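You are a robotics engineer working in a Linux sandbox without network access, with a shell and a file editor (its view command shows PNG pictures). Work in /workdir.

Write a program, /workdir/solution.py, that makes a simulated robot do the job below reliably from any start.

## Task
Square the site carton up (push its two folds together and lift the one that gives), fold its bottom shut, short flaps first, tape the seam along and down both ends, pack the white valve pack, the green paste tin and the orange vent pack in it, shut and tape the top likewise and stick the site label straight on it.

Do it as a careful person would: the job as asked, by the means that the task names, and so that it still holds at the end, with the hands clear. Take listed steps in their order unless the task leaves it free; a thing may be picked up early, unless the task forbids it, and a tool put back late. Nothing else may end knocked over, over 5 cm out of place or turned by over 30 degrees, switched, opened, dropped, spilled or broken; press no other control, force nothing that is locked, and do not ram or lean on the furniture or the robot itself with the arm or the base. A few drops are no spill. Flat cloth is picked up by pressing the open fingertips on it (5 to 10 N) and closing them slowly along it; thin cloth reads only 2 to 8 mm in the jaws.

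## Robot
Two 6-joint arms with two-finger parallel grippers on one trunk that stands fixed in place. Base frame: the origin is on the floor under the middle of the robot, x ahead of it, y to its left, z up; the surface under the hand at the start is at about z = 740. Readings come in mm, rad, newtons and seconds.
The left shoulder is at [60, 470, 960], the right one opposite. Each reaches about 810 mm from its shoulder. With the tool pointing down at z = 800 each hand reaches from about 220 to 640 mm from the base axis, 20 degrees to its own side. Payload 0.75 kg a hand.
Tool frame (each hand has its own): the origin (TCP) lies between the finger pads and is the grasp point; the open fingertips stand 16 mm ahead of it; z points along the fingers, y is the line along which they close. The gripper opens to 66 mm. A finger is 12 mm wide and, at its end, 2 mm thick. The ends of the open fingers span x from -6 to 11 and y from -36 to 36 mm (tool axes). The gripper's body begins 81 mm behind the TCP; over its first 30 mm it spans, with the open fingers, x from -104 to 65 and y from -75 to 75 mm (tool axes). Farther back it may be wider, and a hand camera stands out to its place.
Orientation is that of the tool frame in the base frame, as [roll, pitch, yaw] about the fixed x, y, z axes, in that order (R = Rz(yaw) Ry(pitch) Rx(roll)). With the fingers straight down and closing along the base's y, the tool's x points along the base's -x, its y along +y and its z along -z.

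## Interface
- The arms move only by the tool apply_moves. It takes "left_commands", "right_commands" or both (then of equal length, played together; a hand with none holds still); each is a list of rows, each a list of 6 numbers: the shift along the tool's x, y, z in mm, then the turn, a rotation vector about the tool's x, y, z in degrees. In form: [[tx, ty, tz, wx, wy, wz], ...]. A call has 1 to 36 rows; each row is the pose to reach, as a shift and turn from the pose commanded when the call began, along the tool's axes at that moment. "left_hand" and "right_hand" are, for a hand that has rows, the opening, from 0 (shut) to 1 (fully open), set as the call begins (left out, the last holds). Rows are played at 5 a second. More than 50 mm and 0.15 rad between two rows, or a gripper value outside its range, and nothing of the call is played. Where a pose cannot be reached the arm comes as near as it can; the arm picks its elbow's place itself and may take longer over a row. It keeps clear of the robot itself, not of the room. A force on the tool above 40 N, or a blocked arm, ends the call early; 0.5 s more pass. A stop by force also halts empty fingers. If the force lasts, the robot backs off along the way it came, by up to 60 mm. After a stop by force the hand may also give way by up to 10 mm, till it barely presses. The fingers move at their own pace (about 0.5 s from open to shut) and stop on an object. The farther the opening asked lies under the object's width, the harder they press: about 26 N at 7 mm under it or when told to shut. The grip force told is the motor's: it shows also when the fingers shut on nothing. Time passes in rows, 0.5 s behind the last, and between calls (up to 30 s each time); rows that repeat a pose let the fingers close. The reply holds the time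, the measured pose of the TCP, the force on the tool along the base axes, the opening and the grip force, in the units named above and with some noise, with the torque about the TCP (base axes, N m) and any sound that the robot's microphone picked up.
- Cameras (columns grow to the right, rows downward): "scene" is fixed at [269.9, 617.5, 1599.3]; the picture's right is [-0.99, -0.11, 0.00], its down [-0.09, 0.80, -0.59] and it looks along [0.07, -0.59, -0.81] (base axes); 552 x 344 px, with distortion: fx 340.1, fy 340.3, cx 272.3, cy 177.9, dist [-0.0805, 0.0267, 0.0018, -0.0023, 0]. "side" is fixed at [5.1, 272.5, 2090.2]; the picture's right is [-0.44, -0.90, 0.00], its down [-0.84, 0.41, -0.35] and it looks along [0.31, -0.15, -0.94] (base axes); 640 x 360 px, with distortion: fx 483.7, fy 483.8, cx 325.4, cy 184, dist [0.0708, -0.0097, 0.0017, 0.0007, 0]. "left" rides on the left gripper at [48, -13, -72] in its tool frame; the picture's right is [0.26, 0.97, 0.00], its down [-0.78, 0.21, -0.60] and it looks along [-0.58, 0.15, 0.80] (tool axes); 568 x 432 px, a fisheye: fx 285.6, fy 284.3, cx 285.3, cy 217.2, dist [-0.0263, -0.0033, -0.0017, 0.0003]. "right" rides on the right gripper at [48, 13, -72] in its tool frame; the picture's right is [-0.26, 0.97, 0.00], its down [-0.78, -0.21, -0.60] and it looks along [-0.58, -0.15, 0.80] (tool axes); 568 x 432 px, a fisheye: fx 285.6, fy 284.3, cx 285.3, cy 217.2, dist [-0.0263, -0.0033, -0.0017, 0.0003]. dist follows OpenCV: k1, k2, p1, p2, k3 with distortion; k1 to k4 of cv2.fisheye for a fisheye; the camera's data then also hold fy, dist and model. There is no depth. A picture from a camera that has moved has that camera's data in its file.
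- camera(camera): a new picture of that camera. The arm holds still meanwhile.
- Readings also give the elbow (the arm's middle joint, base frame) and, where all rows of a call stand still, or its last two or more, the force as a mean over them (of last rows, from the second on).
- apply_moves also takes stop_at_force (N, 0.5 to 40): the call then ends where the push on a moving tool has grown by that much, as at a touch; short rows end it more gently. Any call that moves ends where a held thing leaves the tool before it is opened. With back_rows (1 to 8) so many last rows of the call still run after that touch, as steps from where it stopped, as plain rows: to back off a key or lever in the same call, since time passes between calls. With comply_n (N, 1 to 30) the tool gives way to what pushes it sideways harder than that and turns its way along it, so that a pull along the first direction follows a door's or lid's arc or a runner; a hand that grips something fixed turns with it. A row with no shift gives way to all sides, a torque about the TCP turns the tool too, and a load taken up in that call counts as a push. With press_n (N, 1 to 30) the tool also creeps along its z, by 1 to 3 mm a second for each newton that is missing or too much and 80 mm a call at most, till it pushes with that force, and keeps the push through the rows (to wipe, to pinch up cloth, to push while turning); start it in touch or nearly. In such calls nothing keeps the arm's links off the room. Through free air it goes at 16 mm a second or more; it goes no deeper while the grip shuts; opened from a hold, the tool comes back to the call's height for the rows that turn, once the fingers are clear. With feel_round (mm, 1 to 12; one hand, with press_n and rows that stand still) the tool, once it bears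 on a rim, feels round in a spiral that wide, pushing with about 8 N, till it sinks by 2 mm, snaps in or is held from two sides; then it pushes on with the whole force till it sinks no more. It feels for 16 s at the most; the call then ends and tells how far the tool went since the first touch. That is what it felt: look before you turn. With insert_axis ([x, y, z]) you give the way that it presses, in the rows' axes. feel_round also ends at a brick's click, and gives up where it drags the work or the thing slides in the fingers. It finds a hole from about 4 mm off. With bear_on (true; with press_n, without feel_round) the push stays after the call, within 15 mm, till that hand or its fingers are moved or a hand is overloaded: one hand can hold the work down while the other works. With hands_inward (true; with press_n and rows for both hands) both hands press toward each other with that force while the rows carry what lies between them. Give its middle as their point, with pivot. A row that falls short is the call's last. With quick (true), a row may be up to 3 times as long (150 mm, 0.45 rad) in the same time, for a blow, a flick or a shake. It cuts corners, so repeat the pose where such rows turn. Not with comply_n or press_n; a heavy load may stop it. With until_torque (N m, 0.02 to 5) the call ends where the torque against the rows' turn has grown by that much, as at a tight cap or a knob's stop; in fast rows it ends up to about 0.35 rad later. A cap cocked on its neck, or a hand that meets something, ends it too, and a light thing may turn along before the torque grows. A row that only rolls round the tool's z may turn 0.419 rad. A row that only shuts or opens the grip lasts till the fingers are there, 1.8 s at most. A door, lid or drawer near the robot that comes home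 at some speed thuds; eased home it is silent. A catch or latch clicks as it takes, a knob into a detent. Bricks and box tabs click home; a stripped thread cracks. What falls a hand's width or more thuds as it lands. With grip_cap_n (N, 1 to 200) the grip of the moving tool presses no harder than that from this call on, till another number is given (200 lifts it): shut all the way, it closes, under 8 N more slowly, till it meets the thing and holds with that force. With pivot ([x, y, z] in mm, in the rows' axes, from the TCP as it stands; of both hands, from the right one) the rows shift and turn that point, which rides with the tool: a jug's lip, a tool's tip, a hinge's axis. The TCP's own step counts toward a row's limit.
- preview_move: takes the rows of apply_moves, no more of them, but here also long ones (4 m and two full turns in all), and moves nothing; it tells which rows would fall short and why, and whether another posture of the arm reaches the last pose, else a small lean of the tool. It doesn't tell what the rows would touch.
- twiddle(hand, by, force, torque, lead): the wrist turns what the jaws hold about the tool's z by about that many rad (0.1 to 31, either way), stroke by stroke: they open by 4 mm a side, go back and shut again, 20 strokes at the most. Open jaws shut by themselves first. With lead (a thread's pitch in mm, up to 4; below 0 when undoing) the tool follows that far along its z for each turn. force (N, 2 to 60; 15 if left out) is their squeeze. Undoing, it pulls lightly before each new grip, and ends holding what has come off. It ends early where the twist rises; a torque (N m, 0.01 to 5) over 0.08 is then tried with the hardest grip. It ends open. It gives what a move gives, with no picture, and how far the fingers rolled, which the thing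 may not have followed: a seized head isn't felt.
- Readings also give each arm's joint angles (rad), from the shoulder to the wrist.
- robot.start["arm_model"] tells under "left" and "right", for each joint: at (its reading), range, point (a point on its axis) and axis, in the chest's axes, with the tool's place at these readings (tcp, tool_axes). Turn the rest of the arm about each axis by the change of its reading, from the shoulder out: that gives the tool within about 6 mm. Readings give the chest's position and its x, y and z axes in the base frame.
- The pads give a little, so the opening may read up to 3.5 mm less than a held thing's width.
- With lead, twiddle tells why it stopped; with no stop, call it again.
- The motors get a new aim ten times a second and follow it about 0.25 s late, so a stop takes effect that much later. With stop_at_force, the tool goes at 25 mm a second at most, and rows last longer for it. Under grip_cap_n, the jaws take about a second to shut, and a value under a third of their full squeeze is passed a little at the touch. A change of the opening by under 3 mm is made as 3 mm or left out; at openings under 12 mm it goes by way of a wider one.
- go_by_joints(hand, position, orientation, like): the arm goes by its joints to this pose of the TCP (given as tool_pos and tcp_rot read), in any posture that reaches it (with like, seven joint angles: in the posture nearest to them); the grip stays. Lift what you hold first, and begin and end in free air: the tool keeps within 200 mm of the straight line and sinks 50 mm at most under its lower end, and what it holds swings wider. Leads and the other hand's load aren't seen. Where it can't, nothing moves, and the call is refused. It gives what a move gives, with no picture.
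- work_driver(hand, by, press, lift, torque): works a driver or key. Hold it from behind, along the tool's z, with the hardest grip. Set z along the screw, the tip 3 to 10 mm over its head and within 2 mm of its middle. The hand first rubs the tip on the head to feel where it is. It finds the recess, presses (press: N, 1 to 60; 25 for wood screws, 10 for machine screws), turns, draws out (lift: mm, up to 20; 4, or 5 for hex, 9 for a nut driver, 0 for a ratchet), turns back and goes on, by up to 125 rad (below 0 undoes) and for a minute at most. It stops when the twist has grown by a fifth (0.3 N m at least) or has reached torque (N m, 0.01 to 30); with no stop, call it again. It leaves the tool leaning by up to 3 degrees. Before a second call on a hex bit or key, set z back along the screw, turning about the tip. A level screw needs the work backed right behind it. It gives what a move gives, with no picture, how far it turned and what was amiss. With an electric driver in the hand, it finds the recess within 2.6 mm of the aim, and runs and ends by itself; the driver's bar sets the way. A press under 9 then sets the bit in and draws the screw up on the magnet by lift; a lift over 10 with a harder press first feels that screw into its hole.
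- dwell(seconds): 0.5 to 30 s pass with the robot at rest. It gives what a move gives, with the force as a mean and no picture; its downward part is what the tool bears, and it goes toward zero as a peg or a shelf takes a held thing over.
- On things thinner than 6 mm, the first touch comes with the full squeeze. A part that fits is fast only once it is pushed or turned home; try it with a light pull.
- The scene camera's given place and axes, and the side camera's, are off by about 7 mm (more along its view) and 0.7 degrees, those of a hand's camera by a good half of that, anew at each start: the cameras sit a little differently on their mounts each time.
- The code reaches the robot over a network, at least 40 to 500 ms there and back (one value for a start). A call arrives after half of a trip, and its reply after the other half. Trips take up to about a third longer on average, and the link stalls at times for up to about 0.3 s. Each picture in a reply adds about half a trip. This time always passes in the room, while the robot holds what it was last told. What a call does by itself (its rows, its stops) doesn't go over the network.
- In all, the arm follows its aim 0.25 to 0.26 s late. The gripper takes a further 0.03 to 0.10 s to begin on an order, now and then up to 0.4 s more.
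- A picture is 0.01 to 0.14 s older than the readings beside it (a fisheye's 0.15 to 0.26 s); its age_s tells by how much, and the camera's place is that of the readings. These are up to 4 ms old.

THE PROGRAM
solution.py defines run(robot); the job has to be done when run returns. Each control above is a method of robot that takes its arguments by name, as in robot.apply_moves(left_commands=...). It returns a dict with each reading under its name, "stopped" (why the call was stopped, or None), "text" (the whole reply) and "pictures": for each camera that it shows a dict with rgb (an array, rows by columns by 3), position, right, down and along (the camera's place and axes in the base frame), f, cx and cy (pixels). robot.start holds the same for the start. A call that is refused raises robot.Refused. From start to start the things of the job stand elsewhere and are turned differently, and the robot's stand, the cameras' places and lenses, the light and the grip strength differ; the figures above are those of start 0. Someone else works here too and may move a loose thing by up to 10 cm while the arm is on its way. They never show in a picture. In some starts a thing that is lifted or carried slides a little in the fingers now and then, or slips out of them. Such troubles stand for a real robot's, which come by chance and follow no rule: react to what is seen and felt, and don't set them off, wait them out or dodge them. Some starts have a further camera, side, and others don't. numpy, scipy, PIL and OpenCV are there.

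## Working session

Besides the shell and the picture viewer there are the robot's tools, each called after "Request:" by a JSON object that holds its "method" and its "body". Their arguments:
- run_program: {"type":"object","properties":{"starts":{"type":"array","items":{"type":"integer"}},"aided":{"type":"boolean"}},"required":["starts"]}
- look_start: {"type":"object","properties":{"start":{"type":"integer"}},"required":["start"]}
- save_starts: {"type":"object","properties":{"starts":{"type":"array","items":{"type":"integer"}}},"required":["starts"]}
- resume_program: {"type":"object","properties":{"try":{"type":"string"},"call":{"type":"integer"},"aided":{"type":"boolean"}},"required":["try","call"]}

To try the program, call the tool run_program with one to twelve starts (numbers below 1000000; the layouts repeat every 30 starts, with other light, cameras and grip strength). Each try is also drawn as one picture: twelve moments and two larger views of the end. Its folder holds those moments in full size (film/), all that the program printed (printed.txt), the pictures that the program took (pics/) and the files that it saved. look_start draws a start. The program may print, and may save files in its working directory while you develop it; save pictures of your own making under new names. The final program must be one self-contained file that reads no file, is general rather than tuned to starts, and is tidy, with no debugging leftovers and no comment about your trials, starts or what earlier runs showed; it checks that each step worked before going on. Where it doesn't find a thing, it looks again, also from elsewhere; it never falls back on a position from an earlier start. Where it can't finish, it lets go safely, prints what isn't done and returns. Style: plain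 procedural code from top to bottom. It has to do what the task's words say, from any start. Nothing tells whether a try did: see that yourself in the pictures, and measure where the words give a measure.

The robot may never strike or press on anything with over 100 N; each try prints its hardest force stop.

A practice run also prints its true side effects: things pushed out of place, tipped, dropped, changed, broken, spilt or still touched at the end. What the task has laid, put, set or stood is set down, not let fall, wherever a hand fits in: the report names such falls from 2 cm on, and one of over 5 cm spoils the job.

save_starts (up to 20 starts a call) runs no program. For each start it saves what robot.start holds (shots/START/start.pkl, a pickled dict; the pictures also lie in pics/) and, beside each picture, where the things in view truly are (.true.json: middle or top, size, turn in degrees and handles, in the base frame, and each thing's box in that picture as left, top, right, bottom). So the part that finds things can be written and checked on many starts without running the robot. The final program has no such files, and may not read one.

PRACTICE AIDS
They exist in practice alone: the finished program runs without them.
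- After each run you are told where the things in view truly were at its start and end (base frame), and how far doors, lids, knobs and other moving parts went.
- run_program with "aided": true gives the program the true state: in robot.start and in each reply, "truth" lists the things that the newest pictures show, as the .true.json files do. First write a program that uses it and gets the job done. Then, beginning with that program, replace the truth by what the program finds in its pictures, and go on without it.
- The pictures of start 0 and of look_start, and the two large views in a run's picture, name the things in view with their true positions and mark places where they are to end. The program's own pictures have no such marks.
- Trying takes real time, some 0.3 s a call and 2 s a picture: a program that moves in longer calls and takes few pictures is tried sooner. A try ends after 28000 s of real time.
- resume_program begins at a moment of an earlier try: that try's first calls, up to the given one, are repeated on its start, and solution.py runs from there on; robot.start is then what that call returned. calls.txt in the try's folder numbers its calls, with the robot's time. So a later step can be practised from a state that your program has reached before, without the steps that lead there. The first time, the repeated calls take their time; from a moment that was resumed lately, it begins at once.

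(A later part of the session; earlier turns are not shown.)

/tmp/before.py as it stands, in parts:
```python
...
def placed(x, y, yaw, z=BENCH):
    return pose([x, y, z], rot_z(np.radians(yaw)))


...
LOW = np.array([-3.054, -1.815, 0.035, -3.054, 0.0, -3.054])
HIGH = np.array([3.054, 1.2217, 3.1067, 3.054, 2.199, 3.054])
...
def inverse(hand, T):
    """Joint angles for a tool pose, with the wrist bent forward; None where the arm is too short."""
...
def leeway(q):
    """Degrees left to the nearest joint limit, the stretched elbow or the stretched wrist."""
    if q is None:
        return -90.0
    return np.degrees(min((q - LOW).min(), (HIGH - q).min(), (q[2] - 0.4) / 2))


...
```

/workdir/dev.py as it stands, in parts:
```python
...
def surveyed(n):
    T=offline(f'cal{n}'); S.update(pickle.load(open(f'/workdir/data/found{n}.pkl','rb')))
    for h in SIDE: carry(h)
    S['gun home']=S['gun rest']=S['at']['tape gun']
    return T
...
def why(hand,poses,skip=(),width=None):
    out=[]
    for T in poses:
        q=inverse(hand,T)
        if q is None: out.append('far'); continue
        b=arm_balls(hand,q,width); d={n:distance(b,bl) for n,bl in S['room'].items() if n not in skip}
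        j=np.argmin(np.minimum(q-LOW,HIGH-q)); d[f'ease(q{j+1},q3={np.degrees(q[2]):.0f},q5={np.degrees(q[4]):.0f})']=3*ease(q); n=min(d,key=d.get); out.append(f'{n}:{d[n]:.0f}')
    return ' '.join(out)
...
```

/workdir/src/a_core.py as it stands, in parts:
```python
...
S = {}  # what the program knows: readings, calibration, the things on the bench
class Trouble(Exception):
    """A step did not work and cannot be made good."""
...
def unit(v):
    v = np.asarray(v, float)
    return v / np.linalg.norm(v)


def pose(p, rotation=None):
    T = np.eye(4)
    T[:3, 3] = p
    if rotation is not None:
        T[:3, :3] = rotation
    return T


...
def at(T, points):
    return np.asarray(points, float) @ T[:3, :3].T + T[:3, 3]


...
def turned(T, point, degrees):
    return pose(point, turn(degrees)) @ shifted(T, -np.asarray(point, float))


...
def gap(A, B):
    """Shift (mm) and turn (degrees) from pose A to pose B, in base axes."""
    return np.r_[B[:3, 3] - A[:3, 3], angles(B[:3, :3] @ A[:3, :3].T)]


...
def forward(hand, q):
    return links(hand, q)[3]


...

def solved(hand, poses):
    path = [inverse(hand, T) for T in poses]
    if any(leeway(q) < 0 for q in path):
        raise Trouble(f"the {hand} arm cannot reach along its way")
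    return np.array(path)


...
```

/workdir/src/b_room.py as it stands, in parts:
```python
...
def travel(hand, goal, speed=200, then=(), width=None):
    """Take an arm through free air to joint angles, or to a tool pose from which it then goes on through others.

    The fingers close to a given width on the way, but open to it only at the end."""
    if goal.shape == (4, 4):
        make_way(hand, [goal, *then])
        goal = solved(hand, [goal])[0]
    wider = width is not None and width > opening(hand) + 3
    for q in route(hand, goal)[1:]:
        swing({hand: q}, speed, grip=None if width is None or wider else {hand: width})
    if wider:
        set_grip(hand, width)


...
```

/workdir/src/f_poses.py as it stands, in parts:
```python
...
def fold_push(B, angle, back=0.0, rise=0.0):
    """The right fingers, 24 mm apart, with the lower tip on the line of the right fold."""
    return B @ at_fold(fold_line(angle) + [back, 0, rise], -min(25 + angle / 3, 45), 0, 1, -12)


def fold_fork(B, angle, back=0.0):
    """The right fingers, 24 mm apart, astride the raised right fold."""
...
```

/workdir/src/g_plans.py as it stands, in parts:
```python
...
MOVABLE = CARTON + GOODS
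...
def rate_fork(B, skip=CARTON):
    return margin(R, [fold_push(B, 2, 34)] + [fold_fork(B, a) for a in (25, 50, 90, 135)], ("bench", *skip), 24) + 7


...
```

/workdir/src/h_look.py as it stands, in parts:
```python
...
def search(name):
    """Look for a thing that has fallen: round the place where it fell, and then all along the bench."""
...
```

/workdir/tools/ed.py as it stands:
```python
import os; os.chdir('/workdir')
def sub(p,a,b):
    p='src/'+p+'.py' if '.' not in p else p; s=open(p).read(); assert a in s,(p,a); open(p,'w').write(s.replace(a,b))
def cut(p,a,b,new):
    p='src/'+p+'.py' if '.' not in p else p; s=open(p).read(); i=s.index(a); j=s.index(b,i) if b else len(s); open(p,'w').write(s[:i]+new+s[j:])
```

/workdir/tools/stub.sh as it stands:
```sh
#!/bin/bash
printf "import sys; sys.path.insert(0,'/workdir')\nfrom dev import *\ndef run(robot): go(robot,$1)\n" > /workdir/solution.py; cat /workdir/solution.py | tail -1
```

```bash
cd /workdir && cat > /tmp/t.py <<'EOF'
import sys; sys.path.insert(0,'/workdir')
from dev import *
surveyed(13)
B=placed(424,-246,-59)
for a,b in ((26,45),(26,25),(26,8),(26,0),(50,0),(90,0),(135,0)):
    q=inverse(R,fold_fork(B,a,b)); print(a,b,np.degrees(q),round(leeway(q),1))
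print(np.degrees(LOW),np.degrees(HIGH))
print(rate_fork(B,(*MOVABLE,'tape gun')), why(R,[fold_push(B, 2, 34)] + [fold_fork(B, a) for a in (25, 50, 90, 135)],('bench',*MOVABLE,'tape gun'),24))
EOF
python3 /tmp/t.py; sed -n 120,150p runs/093_start73/calls.txt | tr '\n' ';'; cat tools/mis.sh; bash tools/stub.sh "0,14,retry=True"
```

```text
26 45 [-14.1  72.8  25.2  37.  116.7 -38.4] -2.8
26 25 [-12.7  66.3  39.3  35.8 109.8 -42.1] 3.7
26 8 [-11.5  62.9  47.1  35.6 105.6 -43.8] 7.1
26 0 [-11.   61.6  50.1  35.7 103.9 -44.4] 8.4
50 0 [ -8.5  51.6  60.1  37.  102.5 -42.6] 18.4
90 0 [  0.3  35.9  79.9  37.2  91.2 -39. ] 28.5
135 0 [ 20.3  24.9  97.9  24.5  64.1 -22.8] 37.5
[-175. -104.    2. -175.    0. -175.] [175.  70. 178. 175. 126. 175.]
30.91114545093871 ease(q2,q3=54,q5=85):33 ease(q2,q3=50,q5=104):24 ease(q2,q3=60,q5=103):55 ease(q2,q3=80,q5=91):85 ease(q2,q3=98,q5=64):112
120 233.2 s dwell;121 233.3 s camera;122 235.6 s apply_moves;123 236.9 s apply_moves;124 238.3 s apply_moves;125 241.3 s apply_moves;126 242.2 s apply_moves;127 243.6 s apply_moves;128 245.4 s apply_moves;129 247.3 s apply_moves;130 249.3 s apply_moves;131 250.4 s dwell;132 250.4 s camera;133 253.1 s apply_moves;134 254.2 s dwell;135 254.3 s camera;136 257.9 s apply_moves;137 261.0 s apply_moves;138 262.1 s dwell;139 262.2 s camera;140 264.6 s apply_moves;141 266.6 s apply_moves;142 268.2 s apply_moves;143 270.2 s apply_moves;144 272.4 s apply_moves;145 273.9 s apply_moves;146 275.9 s apply_moves;147 277.4 s apply_moves;148 279.0 s apply_moves;149 280.8 s apply_moves;150 282.4 s apply_moves;#!/bin/bash
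# mishaps, stops and checks of a try
for d in $(ls -d /workdir/runs/$1_start* | sort -V); do echo "--- ${d##*/} $(grep -c . $d/trace.txt) calls"; grep -v "^ *[0-9]* ==\|CHECKPOINT\| share \|True\|held gun\|spans\|Packed\|Label left\|heard: snap\|Tape: 227 mm along the seam, and down the ends 50 mm and 50 mm" $d/log.txt | sed 's/; the commanded pose is now th.* \([a-z_]*\/[a-z_]*\) \]/ \1]/; s/; the commanded pose is now the measured one//' | cut -c1-${W:-170} | head -${N:-30}; done
def run(robot): go(robot,0,14,retry=True)
```

```bash
cd /workdir && python3 - <<'EOF'
import sys; sys.path.insert(0,'tools')
from ed import *
sub('src/a_core.py','''def solved(hand, poses):
    path = [inverse(hand, T) for T in poses]
    if any(leeway(q) < 0 for q in path):
        raise Trouble(f"the {hand} arm cannot reach along its way")
    return np.array(path)
''','''def reached(hand, T):
    """Joint angles for a pose. If it is just out of reach, the tool leans a little about the point it works with."""
    q, point = inverse(hand, T), at(T, S["point"][hand])
    for lean in (1, 2, 3, 4.5, 6, 8, 10):
        if leeway(q) < 0:
            leaning = [turned(T, point, lean * unit(axis)) for axis in product((-1, 0, 1), repeat=3) if any(axis)]
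            q = max((inverse(hand, W) for W in leaning), key=leeway)
    if leeway(q) < 0:
        raise Trouble(f"the {hand} arm cannot reach along its way")
    return q


def solved(hand, poses):
    return np.array([reached(hand, T) for T in poses])
''')
sub('src/b_room.py','goal = solved(hand, [goal])[0]','goal = reached(hand, goal)')
EOF
cat >> /tmp/t.py <<'EOF'
for b in (45,40,35,30,60):
    T=fold_fork(B,26,b); q=reached(R,T); print(b,gap(T,forward(R,q)),np.degrees(q))
EOF
python3 /tmp/t.py | tail -5; grep -n "solved(" src/*.py
```

```text
45 [-0.4  0.   0.4 -1.2 -1.2 -1.2] [-14.1  68.8  32.4  35.5 112.2 -40.3]
40 [-0.2  0.   0.2 -0.6 -0.6 -0.6] [-13.8  68.9  33.   35.8 112.5 -40.5]
35 [ 0.  0.  0. -0. -0. -0.] [-13.4  69.   33.5  36.1 112.8 -40.7]
30 [ 0.  0. -0. -0. -0.  0.] [-13.1  67.6  36.6  35.9 111.2 -41.5]
60 [-1.1 -0.5  0.5 -0.  -3.2 -3.2] [-15.8  69.7  30.1  37.1 112.1 -40.5]
src/a_core.py:324:def solved(hand, poses):
src/a_core.py:334:        paths[hand] = solved(hand, way[:1] + [between(a, b, (i + 1) / parts)
src/a_core.py:350:        play({hand: solved(hand, [T]) for hand, T in off.items()})
src/b_room.py:150:        if min(apart(arm_balls(hand, q), beside) for q in solved(hand, poses)) < 45:
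```

Request:
{"method": "run_program", "body": {"starts": [73,78,61,69], "aided": true}}

```text
start 73: the program ran to its end; ended at 1714 s after 877 calls; force stops 0; side effects: none; picture: runs/094_start73/film.png
truly, at the start (base frame, mm): site carton middle [500.0, -203.0, 742.0], turned -62.0 degrees; white valve pack middle [391.0, -10.0, 759.0], turned -180.0 degrees; site carton inside top [461.0, -224.0, 818.0], turned -62.0 degrees; green paste tin middle [395.0, 219.0, 758.0], turned 18.0 degrees; orange vent pack middle [404.0, 119.0, 756.0], turned -120.0 degrees; site label middle [505.0, 40.0, 815.0], turned -104.0 degrees; site carton left bottom flap middle [408.0, -211.0, 748.0], turned to 0.0 degrees (shut 90.0, open 0.0); site carton front bottom flap middle [421.0, -244.0, 742.0], turned to 0.0 degrees (shut 90.0, open 0.0); label feeder middle [530.0, 34.0, 777.0], turned -104.0 degrees; site carton left wall middle [483.0, -172.0, 748.0], turned to 2.0 degrees (shut 90.0, open 0.0); site carton back bottom flap middle [492.0, -377.0, 751.0], turned to 0.0 degrees (shut 90.0, open 0.0); site carton left top flap middle [559.0, -132.0, 748.0], turned to 0.0 degrees (shut 90.0, open 0.0); site carton back wall middle [570.0, -335.0, 751.0], turned to 178.0 degrees (shut 90.0, open 0.0); site carton front top flap middle [578.0, -161.0, 742.0], turned to 0.0 degrees (shut 90.0, open 0.0); site carton back top flap middle [649.0, -294.0, 751.0], turned to 0.0 degrees (shut 90.0, open 0.0)
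truly, at the end (base frame, mm): site carton middle [479.0, -104.0, 792.0], turned -43.0 degrees; white valve pack middle [385.0, -101.0, 766.0], turned 47.0 degrees; site carton inside top [426.0, -160.0, 748.0], turned -43.0 degrees; green paste tin middle [495.0, -175.0, 765.0], turned 63.0 degrees; orange vent pack middle [443.0, -134.0, 759.0], turned -133.0 degrees; site label middle [443.0, -133.0, 845.0], turned -133.0 degrees; blue tape gun middle [574.0, -595.0, 769.0], turned 33.0 degrees; site carton back top flap middle [396.0, -185.0, 843.0], turned to 90.2 degrees (shut 90.0, open 0.0); site carton right top flap middle [479.0, -208.0, 839.0], turned to 89.9 degrees (shut 90.0, open 0.0)
truly, parts that move: site carton left bottom flap turns from 90 (shut) to 0 (open) degrees: 0 at the start, 0 to 137.5 on the way, 89.7 at the end; site carton front bottom flap turns from 90 (shut) to 0 (open) degrees: 0 at the start, -5.4 to 90.3 on the way, 90 at the end; site carton left wall turns from 90 (shut) to 0 (open) degrees: 2 at the start, 2 to 135 on the way, 92 at the end; site carton back bottom flap turns from 90 (shut) to 0 (open) degrees: 0 at the start, 0 to 90.3 on the way, 90 at the end; site carton left top flap turns from 90 (shut) to 0 (open) degrees: 0 at the start, 0 to 126.9 on the way, 89.9 at the end; site carton back wall turns from 90 (shut) to 0 (open) degrees: 178 at the start, 45 to 178 on the way, 88 at the end; site carton front top flap turns from 90 (shut) to 0 (open) degrees: 0 at the start, -1.3 to 90.3 on the way, 90.3 at the end; site carton back top flap turns from 90 (shut) to 0 (open) degrees: 0 at the start, -1.3 to 90.3 on the way, 90.2 at the end

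start 78: the program ran to its end; ended at 1697 s after 865 calls; force stops 0; side effects: none; picture: runs/094_start78/film.png
truly, at the start (base frame, mm): site carton middle [463.0, -67.0, 742.0], turned -84.0 degrees; white valve pack middle [387.0, 284.0, 759.0], turned 30.0 degrees; site carton inside top [418.0, -71.0, 818.0], turned -84.0 degrees; green paste tin middle [644.0, 158.0, 758.0], turned 81.0 degrees; orange vent pack middle [287.0, 13.0, 756.0], turned 73.0 degrees; site label middle [484.0, 141.0, 815.0], turned -95.0 degrees; site carton front bottom flap middle [374.0, -75.0, 742.0], turned to 0.0 degrees (shut 90.0, open 0.0); site carton left bottom flap middle [375.0, -40.0, 748.0], turned to 0.0 degrees (shut 90.0, open 0.0); site carton back bottom flap middle [389.0, -224.0, 751.0], turned to 0.0 degrees (shut 90.0, open 0.0); site carton right bottom flap middle [396.0, -259.0, 744.0], turned to -0.0 degrees (shut 90.0, open 0.0); site carton left wall middle [459.0, -32.0, 748.0], turned to 2.0 degrees (shut 90.0, open 0.0); site carton back wall middle [477.0, -216.0, 751.0], turned to 178.0 degrees (shut 90.0, open 0.0); site carton right wall middle [481.0, -251.0, 744.0], turned to 2.0 degrees (shut 90.0, open 0.0); label feeder middle [510.0, 139.0, 777.0], turned -95.0 degrees; site carton left top flap middle [544.0, -23.0, 748.0], turned to 0.0 degrees (shut 90.0, open 0.0); site carton front top flap middle [551.0, -58.0, 742.0], turned to 0.0 degrees (shut 90.0, open 0.0)
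truly, at the end (base frame, mm): site carton middle [466.0, -95.0, 792.0], turned -41.0 degrees; white valve pack middle [376.0, -99.0, 766.0], turned 49.0 degrees; site carton inside top [415.0, -152.0, 748.0], turned -41.0 degrees; green paste tin middle [485.0, -172.0, 765.0], turned 137.0 degrees; orange vent pack middle [433.0, -131.0, 759.0], turned 49.0 degrees; site label middle [433.0, -128.0, 845.0], turned -131.0 degrees; blue tape gun middle [441.0, -435.0, 769.0], turned 16.0 degrees; site carton back top flap middle [389.0, -181.0, 843.0], turned to 90.1 degrees (shut 90.0, open 0.0); site carton right top flap middle [470.0, -201.0, 839.0], turned to 90.0 degrees (shut 90.0, open 0.0); site carton back wall middle [364.0, -210.0, 792.0], turned to 89.9 degrees (shut 90.0, open 0.0)
truly, parts that move: site carton front bottom flap turns from 90 (shut) to 0 (open) degrees: 0 at the start, -7.4 to 90.3 on the way, 90 at the end; site carton left bottom flap turns from 90 (shut) to 0 (open) degrees: 0 at the start, 0 to 136.8 on the way, 89.7 at the end; site carton back bottom flap turns from 90 (shut) to 0 (open) degrees: 0 at the start, -1.1 to 90.3 on the way, 90 at the end; site carton right bottom flap turns from 90 (shut) to 0 (open) degrees: -0 at the start, -0.2 to 134.3 on the way, 89.7 at the end; site carton left wall turns from 90 (shut) to 0 (open) degrees: 2 at the start, 2 to 133 on the way, 90.1 at the end; site carton back wall turns from 90 (shut) to 0 (open) degrees: 178 at the start, 47 to 178 on the way, 89.9 at the end; site carton right wall turns from 90 (shut) to 0 (open) degrees: 2 at the start, 2 to 133 on the way, 90.1 at the end; site carton left top flap turns from 90 (shut) to 0 (open) degrees: 0 at the start, 0 to 128.1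 on the way, 89.9 at the end

start 61: the program ran to its end; ended at 1889 s after 865 calls; force stops 0; side effects: none; picture: runs/094_start61/film.png
truly, at the start (base frame, mm): site carton middle [291.0, -157.0, 742.0], turned -75.0 degrees; white valve pack middle [283.0, 148.0, 759.0], turned -95.0 degrees; site carton inside top [248.0, -169.0, 818.0], turned -75.0 degrees; green paste tin middle [378.0, 182.0, 758.0], turned 69.0 degrees; orange vent pack middle [307.0, 46.0, 756.0], turned -37.0 degrees; site label middle [499.0, 118.0, 815.0], turned -79.0 degrees; site carton back top flap middle [415.0, -279.0, 751.0], turned to 0.0 degrees (shut 90.0, open 0.0); site carton front top flap middle [377.0, -134.0, 742.0], turned to 0.0 degrees (shut 90.0, open 0.0); site carton back wall middle [329.0, -302.0, 751.0], turned to 178.0 degrees (shut 90.0, open 0.0); site carton left top flap middle [364.0, -101.0, 748.0], turned to 0.0 degrees (shut 90.0, open 0.0); site carton left wall middle [282.0, -123.0, 748.0], turned to 2.0 degrees (shut 90.0, open 0.0); label feeder middle [524.0, 123.0, 777.0], turned -79.0 degrees; site carton back bottom flap middle [244.0, -325.0, 751.0], turned to 0.0 degrees (shut 90.0, open 0.0); site carton front bottom flap middle [205.0, -180.0, 742.0], turned to 0.0 degrees (shut 90.0, open 0.0); site carton left bottom flap middle [200.0, -145.0, 748.0], turned to 0.0 degrees (shut 90.0, open 0.0); blue tape gun middle [469.0, -487.0, 769.0], turned 9.0 degrees
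truly, at the end (base frame, mm): site carton middle [464.0, -104.0, 792.0], turned -42.0 degrees; white valve pack middle [375.0, -106.0, 766.0], turned -129.0 degrees; site carton inside top [412.0, -160.0, 748.0], turned -42.0 degrees; green paste tin middle [484.0, -179.0, 765.0], turned 25.0 degrees; orange vent pack middle [434.0, -135.0, 759.0], turned 47.0 degrees; site label middle [432.0, -133.0, 845.0], turned -131.0 degrees; blue tape gun middle [472.0, -485.0, 769.0], turned 9.0 degrees; site carton back top flap middle [385.0, -188.0, 843.0], turned to 90.1 degrees (shut 90.0, open 0.0); site carton right top flap middle [466.0, -209.0, 839.0], turned to 89.9 degrees (shut 90.0, open 0.0); site carton back wall middle [359.0, -216.0, 792.0], turned to 89.6 degrees (shut 90.0, open 0.0)
truly, parts that move: site carton back top flap turns from 90 (shut) to 0 (open) degrees: 0 at the start, -1.3 to 90.3 on the way, 90.1 at the end; site carton front top flap turns from 90 (shut) to 0 (open) degrees: 0 at the start, -2.4 to 90.3 on the way, 90.2 at the end; site carton back wall turns from 90 (shut) to 0 (open) degrees: 178 at the start, 45 to 178 on the way, 89.6 at the end; site carton left top flap turns from 90 (shut) to 0 (open) degrees: 0 at the start, 0 to 126.5 on the way, 89.9 at the end; site carton left wall turns from 90 (shut) to 0 (open) degrees: 2 at the start, 2 to 135 on the way, 90.4 at the end; site carton back bottom flap turns from 90 (shut) to 0 (open) degrees: 0 at the start, -0.6 to 90.3 on the way, 90 at the end; site carton front bottom flap turns from 90 (shut) to 0 (open) degrees: 0 at the start, -5.2 to 90.3 on the way, 90 at the end; site carton left bottom flap turns from 90 (shut) to 0 (open) degrees: 0 at the start, 0 to 138.4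 on the way, 89.7 at the end

start 69: the program ran to its end; ended at 1866 s after 903 calls; force stops 0; side effects: none; picture: runs/094_start69/film.png
truly, at the start (base frame, mm): site carton middle [504.0, -208.0, 742.0], turned -74.0 degrees; white valve pack middle [384.0, 36.0, 759.0], turned -36.0 degrees; site carton inside top [461.0, -220.0, 818.0], turned -74.0 degrees; green paste tin middle [350.0, 196.0, 758.0], turned 153.0 degrees; orange vent pack middle [520.0, 145.0, 756.0], turned -163.0 degrees; site label middle [580.0, 0.0, 815.0], turned -90.0 degrees; site carton left bottom flap middle [413.0, -198.0, 748.0], turned to 0.0 degrees (shut 90.0, open 0.0); site carton front bottom flap middle [419.0, -233.0, 742.0], turned to 0.0 degrees (shut 90.0, open 0.0); site carton left wall middle [494.0, -174.0, 748.0], turned to 2.0 degrees (shut 90.0, open 0.0); site carton back bottom flap middle [461.0, -377.0, 751.0], turned to 0.0 degrees (shut 90.0, open 0.0); site carton left top flap middle [576.0, -150.0, 748.0], turned to 0.0 degrees (shut 90.0, open 0.0); site carton back wall middle [547.0, -351.0, 751.0], turned to 178.0 degrees (shut 90.0, open 0.0); site carton front top flap middle [589.0, -182.0, 742.0], turned to 0.0 degrees (shut 90.0, open 0.0); site carton right bottom flap middle [475.0, -409.0, 744.0], turned to -0.0 degrees (shut 90.0, open 0.0); site carton back top flap middle [632.0, -326.0, 751.0], turned to 0.0 degrees (shut 90.0, open 0.0); label feeder middle [606.0, 0.0, 777.0], turned -90.0 degrees
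truly, at the end (base frame, mm): site carton middle [480.0, -102.0, 792.0], turned -35.0 degrees; white valve pack middle [392.0, -116.0, 766.0], turned -123.0 degrees; green paste tin middle [508.0, -175.0, 765.0], turned 144.0 degrees; orange vent pack middle [451.0, -141.0, 759.0], turned -125.0 degrees; site label middle [455.0, -136.0, 845.0], turned -125.0 degrees; blue tape gun middle [498.0, -558.0, 769.0], turned 16.0 degrees; site carton back top flap middle [413.0, -196.0, 843.0], turned to 90.1 degrees (shut 90.0, open 0.0); site carton back wall middle [392.0, -227.0, 792.0], turned to 89.8 degrees (shut 90.0, open 0.0); site carton right top flap middle [496.0, -206.0, 839.0], turned to 90.0 degrees (shut 90.0, open 0.0)
truly, parts that move: site carton left bottom flap turns from 90 (shut) to 0 (open) degrees: 0 at the start, 0 to 136.4 on the way, 89.7 at the end; site carton front bottom flap turns from 90 (shut) to 0 (open) degrees: 0 at the start, -5.2 to 90.3 on the way, 90 at the end; site carton left wall turns from 90 (shut) to 0 (open) degrees: 2 at the start, 2 to 135 on the way, 90.2 at the end; site carton back bottom flap turns from 90 (shut) to 0 (open) degrees: 0 at the start, -0.4 to 90.3 on the way, 90 at the end; site carton left top flap turns from 90 (shut) to 0 (open) degrees: 0 at the start, -0.5 to 126.9 on the way, 90 at the end; site carton back wall turns from 90 (shut) to 0 (open) degrees: 178 at the start, 45 to 178 on the way, 89.8 at the end; site carton front top flap turns from 90 (shut) to 0 (open) degrees: 0 at the start, -0.4 to 90.3 on the way, 90.3 at the end; site carton right bottom flap turns from 90 (shut) to 0 (open) degrees: -0 at the start, -0 to 130.2 on the way, 89.7 at the end
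```

```bash
cd /workdir && bash tools/mis.sh 094; sed -n 60,112p runs/094_start73/trace.txt | cut -c1-130; sed -n 60,112p runs/093_start73/calls.txt | tr '\n' ';' | sed 's/apply_moves/m/g; s/ s / /g'
```

```text
--- 094_start61 865 calls
 171 stop (np.float64(20.109633115478093), (47, -22, -1))
 187 fork check 21 0.94 true 20.9
 754   [ ["right hand out of reach, approached as far as the arm can: row 1 (row 1: the arm can't take that pose from this posture; short by 0.0 mm and 0.052 rad"] set_do
 841 Label: 0.9 degrees askew
 865 END t=1888
--- 094_start69 903 calls
 177 stop (np.float64(29.844427377690035), (47, 0, 1))
 193 fork check 18 0.92 true 18.1
 544 Mishap: the vent pack was not caught squarely
 544    AT take_good:48 < move_good:98 < pack:32 < attempt:86
 882 Label: -0.2 degrees askew
 903 END t=1866
--- 094_start73 877 calls
  66 Mishap: the valve pack was not caught squarely
  66    AT take_good:48 < move_good:98 < make_room:153 < prepare_squaring:49 < attempt:86
 167 stop (np.float64(31.208211080417826), (47, -12, 1))
 182 fork check 22 0.95 true 21.6
 855 Label: -0.1 degrees askew
 877 END t=1714
--- 094_start78 865 calls
 136 stop (np.float64(9.670179744546749), (35, -22, 1))
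 152 fork check 12 0.68 true 12.0
 153   [stopped: stopped in row 10 (right hand): the held thing left the tool square_up/fold_over]
 844 Label: 0.2 degrees askew
 865 END t=1697
60 dwell still_there:57  
61 camera still_there:57 left 
62 apply_ take_good:45  L9 [390. -20. 788.] F[ 1. -1.  8.] w65.6 
63 apply_ take_good:46  L1 [389. -21. 786.] F[-8.  7.  9.] w65.6 
64 apply_ take_good:46  L1 [391. -14. 781.] F[ 4. -9.  6.] w65.6 
65 apply_ take_good:46  L1 [392. -15. 778.] F[-8.  8.  6.] w65.6 
66 apply_ take_good:47  L8 [396.  -9. 772.] F[0. 1. 1.] w0.0 
67 camera attempt:91 scene 
68 dwell let_go:42  
69 apply_ let_go:54  L3 [396.  -9. 772.] F[-1. -0.  3.] w24.0 
70 apply_ withdraw:179  L16 [398.  -8. 901.] F[-10.  12.  -2.] w24.0 
71 apply_ let_go:54  R3 [ 346. -539. 1099.] F[ 6. -1.  2.] w66.0 
72 apply_ travel:163  L19 [ 359.  526. 1102.] F[7. 1. 4.] w24.0 
73 apply_ travel:165  L3 [ 359.  527. 1102.] F[ 3. -0.  1.] w65.8 
74 apply_ travel:163  R1 [ 347. -539. 1098.] F[-5.  2. -5.] w66.0 
75 apply_ travel:163  L19 [406. -56. 982.] F[-5.  8. -0.] w65.8 
76 dwell first_sight:18  
77 camera first_sight:18 left 
78 apply_ travel:163  R8 [ 396. -344. 1044.] F[ 1. -1.  3.] w66.0 
79 dwell first_sight:18  
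80 camera first_sight:18 right 
81 apply_ travel:163  L6 [342.  85. 966.] F[ 5. -9. -1.] w65.8 
82 dwell first_sight:18  
83 camera first_sight:18 left 
84 apply_ travel:163  R9 [ 343. -101.  964.] F[-4. -7. -1.] w66.0 
85 dwell first_sight:18  
86 camera first_sight:18 right 
87 apply_ travel:163  L6 [354.  90. 923.] F[-5.  6. -1.] w65.8 
88 apply_ travel:163  L15 [359.  53. 843.] F[-5.  6.  1.] w65.8 
89 dwell still_there:57  
90 camera still_there:57 left 
91 apply_ take_good:45  L9 [358.  54. 779.] F[-2.  3.  2.] w65.8 
92 apply_ take_good:46  L1 [360.  49. 783.] F[-5.  6.  1.] w65.8 
93 apply_ take_good:46  L1 [359.  53. 777.] F[ 6. -9. -4.] w65.8 
94 apply_ take_good:46  L1 [360.  52. 780.] F[ 1. -1. -5.] w65.8 
95 apply_ take_good:47  L8 [361.  51. 783.] F[ 5. -6.  1.] w47.6 
96 apply_ take_good:54  L6 [359.  54. 808.] F[ 1. -2. -8.] w47.6 
97 apply_ travel:163  L7 [322. -36. 847.] F[ 2. -6. -6.] w47.6 
98 apply_ travel:163  L16 [547. 193. 979.] F[ 7. -4. -4.] w47.6 
99 apply_ travel:163  L9 [490. 171. 818.] F[1. 0. 1.] w47.6 
100 apply_ set_down:78  L5 [488. 171. 787.] F[-2.  1.  1.] w47.6 
101 apply_ set_down:80  L1 [487. 171. 782.] F[-8.  6.  4.] w47.6 
102 apply_ release:68  L3 [490. 169. 782.] F[ 1. -1.  3.] w65.6 
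103 apply_ set_down:82  L7 [489. 170. 846.] F[ 2. -2. -5.] w65.6 
104 apply_ set_down:83  L1 [489. 170. 846.] F[ 2. -2. -5.] w65.6 
105 apply_ travel:163  R16 [ 475. -581.  963.] F[ 9. -3.  0.] w66.0 
106 dwell first_sight:18  
107 camera first_sight:18 right 
108 apply_ travel:163  R20 [ 535. -630.  830.] F[-6.  5.  2.] w54.0 
109 dwell still_there:57  
110 camera still_there:57 right 
111 apply_ take_gun:298  R10 [ 533. -628.  762.] F[-5.  3.  4.] w54.0 
112 apply_ take_gun:299  R1 [ 535. -628.  760.] F[-6.  5.  4.] w54.0 
60 126.9 dwell;61 127.0 camera;62 129.5 m;63 130.3 m;64 131.1 m;65 132.3 m;66 134.4 dwell;67 135.6 m;68 139.2 m;69 140.4 m;70 144.8 m;71 145.6 m;72 150.1 m;73 151.2 dwell;74 151.2 camera;75 153.5 m;76 154.6 dwell;77 154.6 camera;78 157.0 m;79 158.1 dwell;80 158.1 camera;81 160.6 m;82 161.7 dwell;83 161.8 camera;84 166.0 m;85 168.4 m;86 169.5 dwell;87 169.5 camera;88 172.0 m;89 172.8 m;90 176.2 m;91 178.0 m;92 183.9 m;93 187.7 m;94 189.2 m;95 190.0 m;96 191.4 m;97 193.4 m;98 194.2 m;99 196.2 m;100 197.3 dwell;101 197.4 camera;102 202.4 m;103 203.5 dwell;104 203.6 camera;105 206.3 m;106 208.2 m;107 209.3 dwell;108 209.4 camera;109 212.3 m;110 214.4 m;111 215.4 dwell;112 215.5 camera;
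```

```bash
cd /workdir && sed -n 532,546p runs/094_start69/trace.txt | cut -c1-130; awk '$1>525 && $1<575' runs/094_start69/log.txt | cut -c1-200; sed -n 748,756p runs/094_start61/trace.txt; python3 - <<'EOF'
import glob,re,numpy as np
for fn in ('take_good','take_gun','carry_carton','fold_short','fold_back_flap'):
    out=[]
    for d in glob.glob('/workdir/runs/0[89][0-9]_*/trace.txt'):
        L=open(d).read().split('\n')
        for i,l in enumerate(L[:-6]):
            m=re.match(r'\d+ apply_ '+fn+r':(\d+) +([LR])(\d+) \[([^\]]*)\]',l); n=re.match(r'\d+ apply_ '+fn+r':(\d+) +([LR])1 \[([^\]]*)\]',L[i+1])
            if m and n and int(m[3])>1 and int(n[1])==int(m[1])+1:
                j=i+1
                while f'{fn}:{n[1]} ' in L[j+1]: j+=1
                e=re.search(r'\[([^\]]*)\]',L[j])[1]
                out.append((np.array(m[4].split(),float)-np.array(e.split(),float),d.split('/')[-2],i+1))
    z=np.array([o[0] for o in out]); print(fn,len(out),'dz pct',np.percentile(z[:,2],[0,5,50,95,99,100]),'norm',np.percentile(np.linalg.norm(z,axis=1),[50,95,99,100]).round(1),[(o[1],o[2],o[0]) for o in out if np.linalg.norm(o[0])>8][:6])
EOF
```

```text
532 dwell first_sight:18  
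533 camera first_sight:18 right 
534 apply_ travel:163  L10 [445. 210. 957.] F[ 7. -6. -1.] w65.9 
535 dwell first_sight:18  
536 camera first_sight:18 left 
537 apply_ travel:163  R14 [455.  22. 942.] F[ -9. -10.  -1.] w65.9 
538 dwell first_sight:18  
539 camera first_sight:18 right 
540 apply_ travel:163  L9 [524. 147. 836.] F[-11.   7.  -1.] w59.0 
541 dwell still_there:57  
542 camera still_there:57 left 
543 apply_ take_good:45  L9 [523. 146. 774.] F[ 1. -1.  2.] w59.0 
544 apply_ take_good:47  L8 [523. 147. 770.] F[0. 0. 3.] w0.0 
545 camera attempt:91 scene 
546 dwell let_go:42  
 527 CHECKPOINT s69_9 094_start69 527
 527 == 9 pack the vent pack t=1106
 533 place_carton share 0.90 K [ 475. -270.  791.] -54 err [ 1.4 -1.5  1.2] [ 0. -0.  0.] upper [0. 0. 1. 2.] true [ 0.  0. -0. -0.] shear -0/0
 539 pack vent pack True [524. 142.] 17 err [-0.7  0. ] -0.4
 542 take_good vent pack True [523. 143.] 17 err [ 0.  -0.2] 0.5
 544 Mishap: the vent pack was not caught squarely
 544    AT take_good:48 < move_good:98 < pack:32 < attempt:86
 559 place_carton share 0.89 K [ 476. -270.  791.] -54 err [ 1.1 -1.5  1.2] [ 0.   0.1 -0.1] upper [0. 0. 0. 1.] true [ 0.  0. -0. -0.] shear -0/0
 565 pack vent pack True [500.  85.] 19 err [-0.8 -0.8] -1.1
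 569 take_good vent pack True [500.  85.] 18 err [-0.5 -1.1] -0.1
748 apply_ travel:163  R18 [ 560. -487. 1157.] F[ 9. -3. -2.] w21.6 
749 apply_ travel:163  R18 [ 475. -638.  836.] F[ 0. -1. -1.] w21.6 
750 dwell see_held_gun:320  
751 camera see_held_gun:320 right 
752 apply_ set_down:78  R9 [ 475. -650.  781.] F[-6.  3.  4.] w21.6 
753 apply_ set_down:80  R6 [ 477. -651.  778.] F[-5.  2. 20.] w21.6 
754 apply_ release:68  R3 [ 477. -651.  778.] F[ 1. -1.  1.] w53.8 
755 apply_ set_down:82  R7 [ 465. -644.  827.] F[ 2. -1. -5.] w53.8 
756 apply_ set_down:83  R1 [ 464. -646.  827.] F[ 3. -3. -4.] w65.8 
take_good 155 dz pct [-7.   -3.    1.    5.    8.46 10.  ] norm [ 3.   6.8  9.6 11.4] [('094_start73', 62, array([-2., -5., 10.])), ('094_start61', 553, array([0., 4., 9.])), ('081_start20', 489, array([3., 4., 8.])), ('081_start24', 586, array([ 1., -5., -7.])), ('092_start21', 655, array([3., 3., 7.]))]
take_gun 133 dz pct [-2. -1.  1.  4.  5. 26.] norm [ 2.4  5.2  6.5 28.3] [('086_start4', 209, array([11.,  2., 26.]))]Traceback (most recent call last):
  File "<stdin>", line 13, in <module>
IndexError: too many indices for array: array is 1-dimensional, but 2 were indexed
```

```bash
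cd /workdir && python3 - <<'EOF'
import glob,re,numpy as np
out=[]
for d in glob.glob('/workdir/runs/0[89][0-9]_*/trace.txt'):
    L=[re.match(r'\d+ apply_ (\S+) +([LR])(\d+) \[([^\]]*)\]',l) for l in open(d).read().split('\n')]
    i=0
    while i<len(L)-3:
        m=L[i]
        if m and m[3]=='1' and m[1].split(':')[0] in ('take_good','take_gun','carry_carton','fold_short','fold_back_flap','pack','stick_label','shove','trail_gun'):
            j=i
            while L[j+1] and L[j+1][1]==m[1] and L[j+1][3]=='1': j+=1
            if j>i: out.append((np.linalg.norm(np.array(m[4].split(),float)-np.mean([np.array(L[k][4].split(),float) for k in range(i+1,j+1)],0)),m[1],d.split('/')[-2],i+1))
            i=j
        i+=1
out.sort(reverse=True); print(len(out)); [print(o) for o in out[:14]]
EOF
```

```text
423
(np.float64(16.416455159382004), 'take_good:46', '081_start25', 544)
(np.float64(15.540270267920054), 'take_good:46', '081_start21', 566)
(np.float64(10.319883720275147), 'take_good:46', '087_start17', 244)
(np.float64(10.024968827881711), 'take_good:46', '092_start21', 601)
(np.float64(9.695359714832659), 'take_good:46', '081_start22', 597)
(np.float64(9.526279441628825), 'take_good:46', '094_start73', 63)
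(np.float64(9.40744386111339), 'take_gun:264', '086_start4', 210)
(np.float64(8.789197915623474), 'take_good:46', '080_start3', 85)
(np.float64(8.645808232895291), 'take_good:46', '080_start0', 566)
(np.float64(8.139410298049853), 'take_good:46', '081_start20', 490)
(np.float64(7.632168761236874), 'take_good:46', '094_start61', 554)
(np.float64(7.0178344238090995), 'fold_short:23', '081_start28', 215)
(np.float64(6.96419413859206), 'pack:39', '081_start20', 557)
(np.float64(6.5), 'take_good:46', '092_start1022', 425)
```

```bash
cd /workdir && for x in 081_start25:544 081_start21:566 087_start17:244 092_start21:601 081_start22:597 080_start3:85 080_start0:566 081_start20:490 094_start61:554 081_start28:215; do d=${x%:*}; n=${x#*:}; echo "$d: $(sed -n $((n-1)),$((n+4))p runs/$d/trace.txt | sed -E 's/^[0-9]+ apply_ [a-z_]*:[0-9]+ +//; s/\. */ /g; s/ +/ /g' | tr '\n' '|')"; done
```

```text
081_start25: R9 [473 75 777 ] F[-11 -15 2 ] w59 0 |R1 [468 72 766 ] F[13 17 -5 ] w59 0 |R1 [469 75 780 ] F[ 6 10 -4 ] w59 0 |R1 [473 78 783 ] F[-10 -14 2 ] w59 0 |R8 [475 77 782 ] F[-1 -0 3 ] w41 6 |R5 [469 69 797 ] F[13 17 -6 ] w41 6 |
081_start21: R9 [393 82 779 ] F[ -7 -14 2 ] w64 5 |R1 [390 75 768 ] F[ 8 18 -6 ] w64 5 |R1 [392 78 779 ] F[ 4 8 -6 ] w64 5 |R1 [393 82 786 ] F[ -6 -12 1 ] w64 5 |R8 [393 83 786 ] F[4 7 2 ] w52 1 |R5 [388 77 798 ] F[ 8 17 -6 ] w52 1 |
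087_start17: L9 [488 22 775 ] F[-11 11 3 ] w58 9 |L1 [486 27 765 ] F[ 14 -14 -5 ] w58 9 |L1 [490 24 776 ] F[ 2 -2 -6 ] w58 9 |L1 [486 23 773 ] F[ 14 -16 -4 ] w58 9 |L8 [486 22 779 ] F[-3 3 -3 ] w43 5 |L6 [487 20 806 ] F[ 10 -11 -5 ] w43 5 |
092_start21: R9 [371 102 776 ] F[ -6 -12 2 ] w64 6 |R1 [372 103 784 ] F[-4 -9 -0 ] w64 6 |R1 [370 100 773 ] F[ 5 13 -2 ] w64 6 |R1 [370 101 776 ] F[ 0 -2 -4 ] w64 6 |R8 [369 102 778 ] F[ 4 7 -1 ] w51 6 |R6 [368 103 807 ] F[ 8 18 -5 ] w51 6 |
081_start22: R9 [418 103 779 ] F[-10 -16 2 ] w58 9 |R1 [417 99 769 ] F[10 19 -6 ] w58 9 |R1 [420 101 778 ] F[ 4 5 -5 ] w58 9 |R8 [420 103 782 ] F[-3 -4 0 ] w41 4 |R5 [418 98 804 ] F[ 6 10 -5 ] w41 4 |R19 [ 553 -101 1224 ] F[10 6 4 ] w41 4 |
080_start3: L9 [589 132 777 ] F[-10 10 4 ] w64 7 |L1 [586 134 770 ] F[ 11 -12 -7 ] w64 7 |L1 [589 132 781 ] F[ 5 -7 -6 ] w64 7 |L1 [587 134 776 ] F[ 8 -10 -5 ] w64 7 |L8 [587 134 776 ] F[ 1 -1 1 ] w49 9 |L6 [588 134 810 ] F[ 12 -12 -6 ] w49 9 |
080_start0: R9 [301 167 770 ] F[ -4 -17 4 ] w58 6 |R1 [301 162 762 ] F[ 7 18 -5 ] w58 6 |R1 [298 169 773 ] F[ 0 0 -3 ] w58 6 |R1 [297 164 764 ] F[ 7 21 -5 ] w58 6 |R8 [298 164 765 ] F[ 6 21 0 ] w41 2 |R6 [300 166 800 ] F[ 1 3 -7 ] w41 2 |
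081_start20: R8 [365 140 790 ] F[ -8 -15 2 ] w65 6 |R1 [362 134 777 ] F[ 9 18 -5 ] w65 6 |R1 [364 138 787 ] F[ 4 8 -4 ] w65 6 |R1 [362 136 782 ] F[11 20 -5 ] w65 6 |R8 [361 136 782 ] F[1 2 0 ] w47 5 |R6 [361 136 809 ] F[ 3 6 -9 ] w47 5 |
094_start61: R9 [289 162 776 ] F[ -6 -15 2 ] w59 0 |R1 [289 162 776 ] F[ 2 5 -2 ] w59 0 |R1 [288 160 771 ] F[ 6 14 -3 ] w59 0 |R1 [289 158 767 ] F[ 7 16 -5 ] w59 0 |R8 [290 157 767 ] F[-2 -2 -1 ] w41 3 |R6 [288 161 805 ] F[ 3 6 -6 ] w41 3 |
081_start28: R7 [ 504 -189 984 ] F[ 1 -0 3 ] w40 0 |R1 [ 502 -190 980 ] F[12 7 2 ] w40 0 |R1 [ 502 -190 987 ] F[11 5 -0 ] w40 0 |R1 [ 502 -191 987 ] F[-8 -5 -2 ] w40 0 |R4 [ 503 -191 987 ] F[2 1 3 ] w2 6 |R23 [ 454 -173 943 ] F[-1 0 6 ] w2 6 |
```

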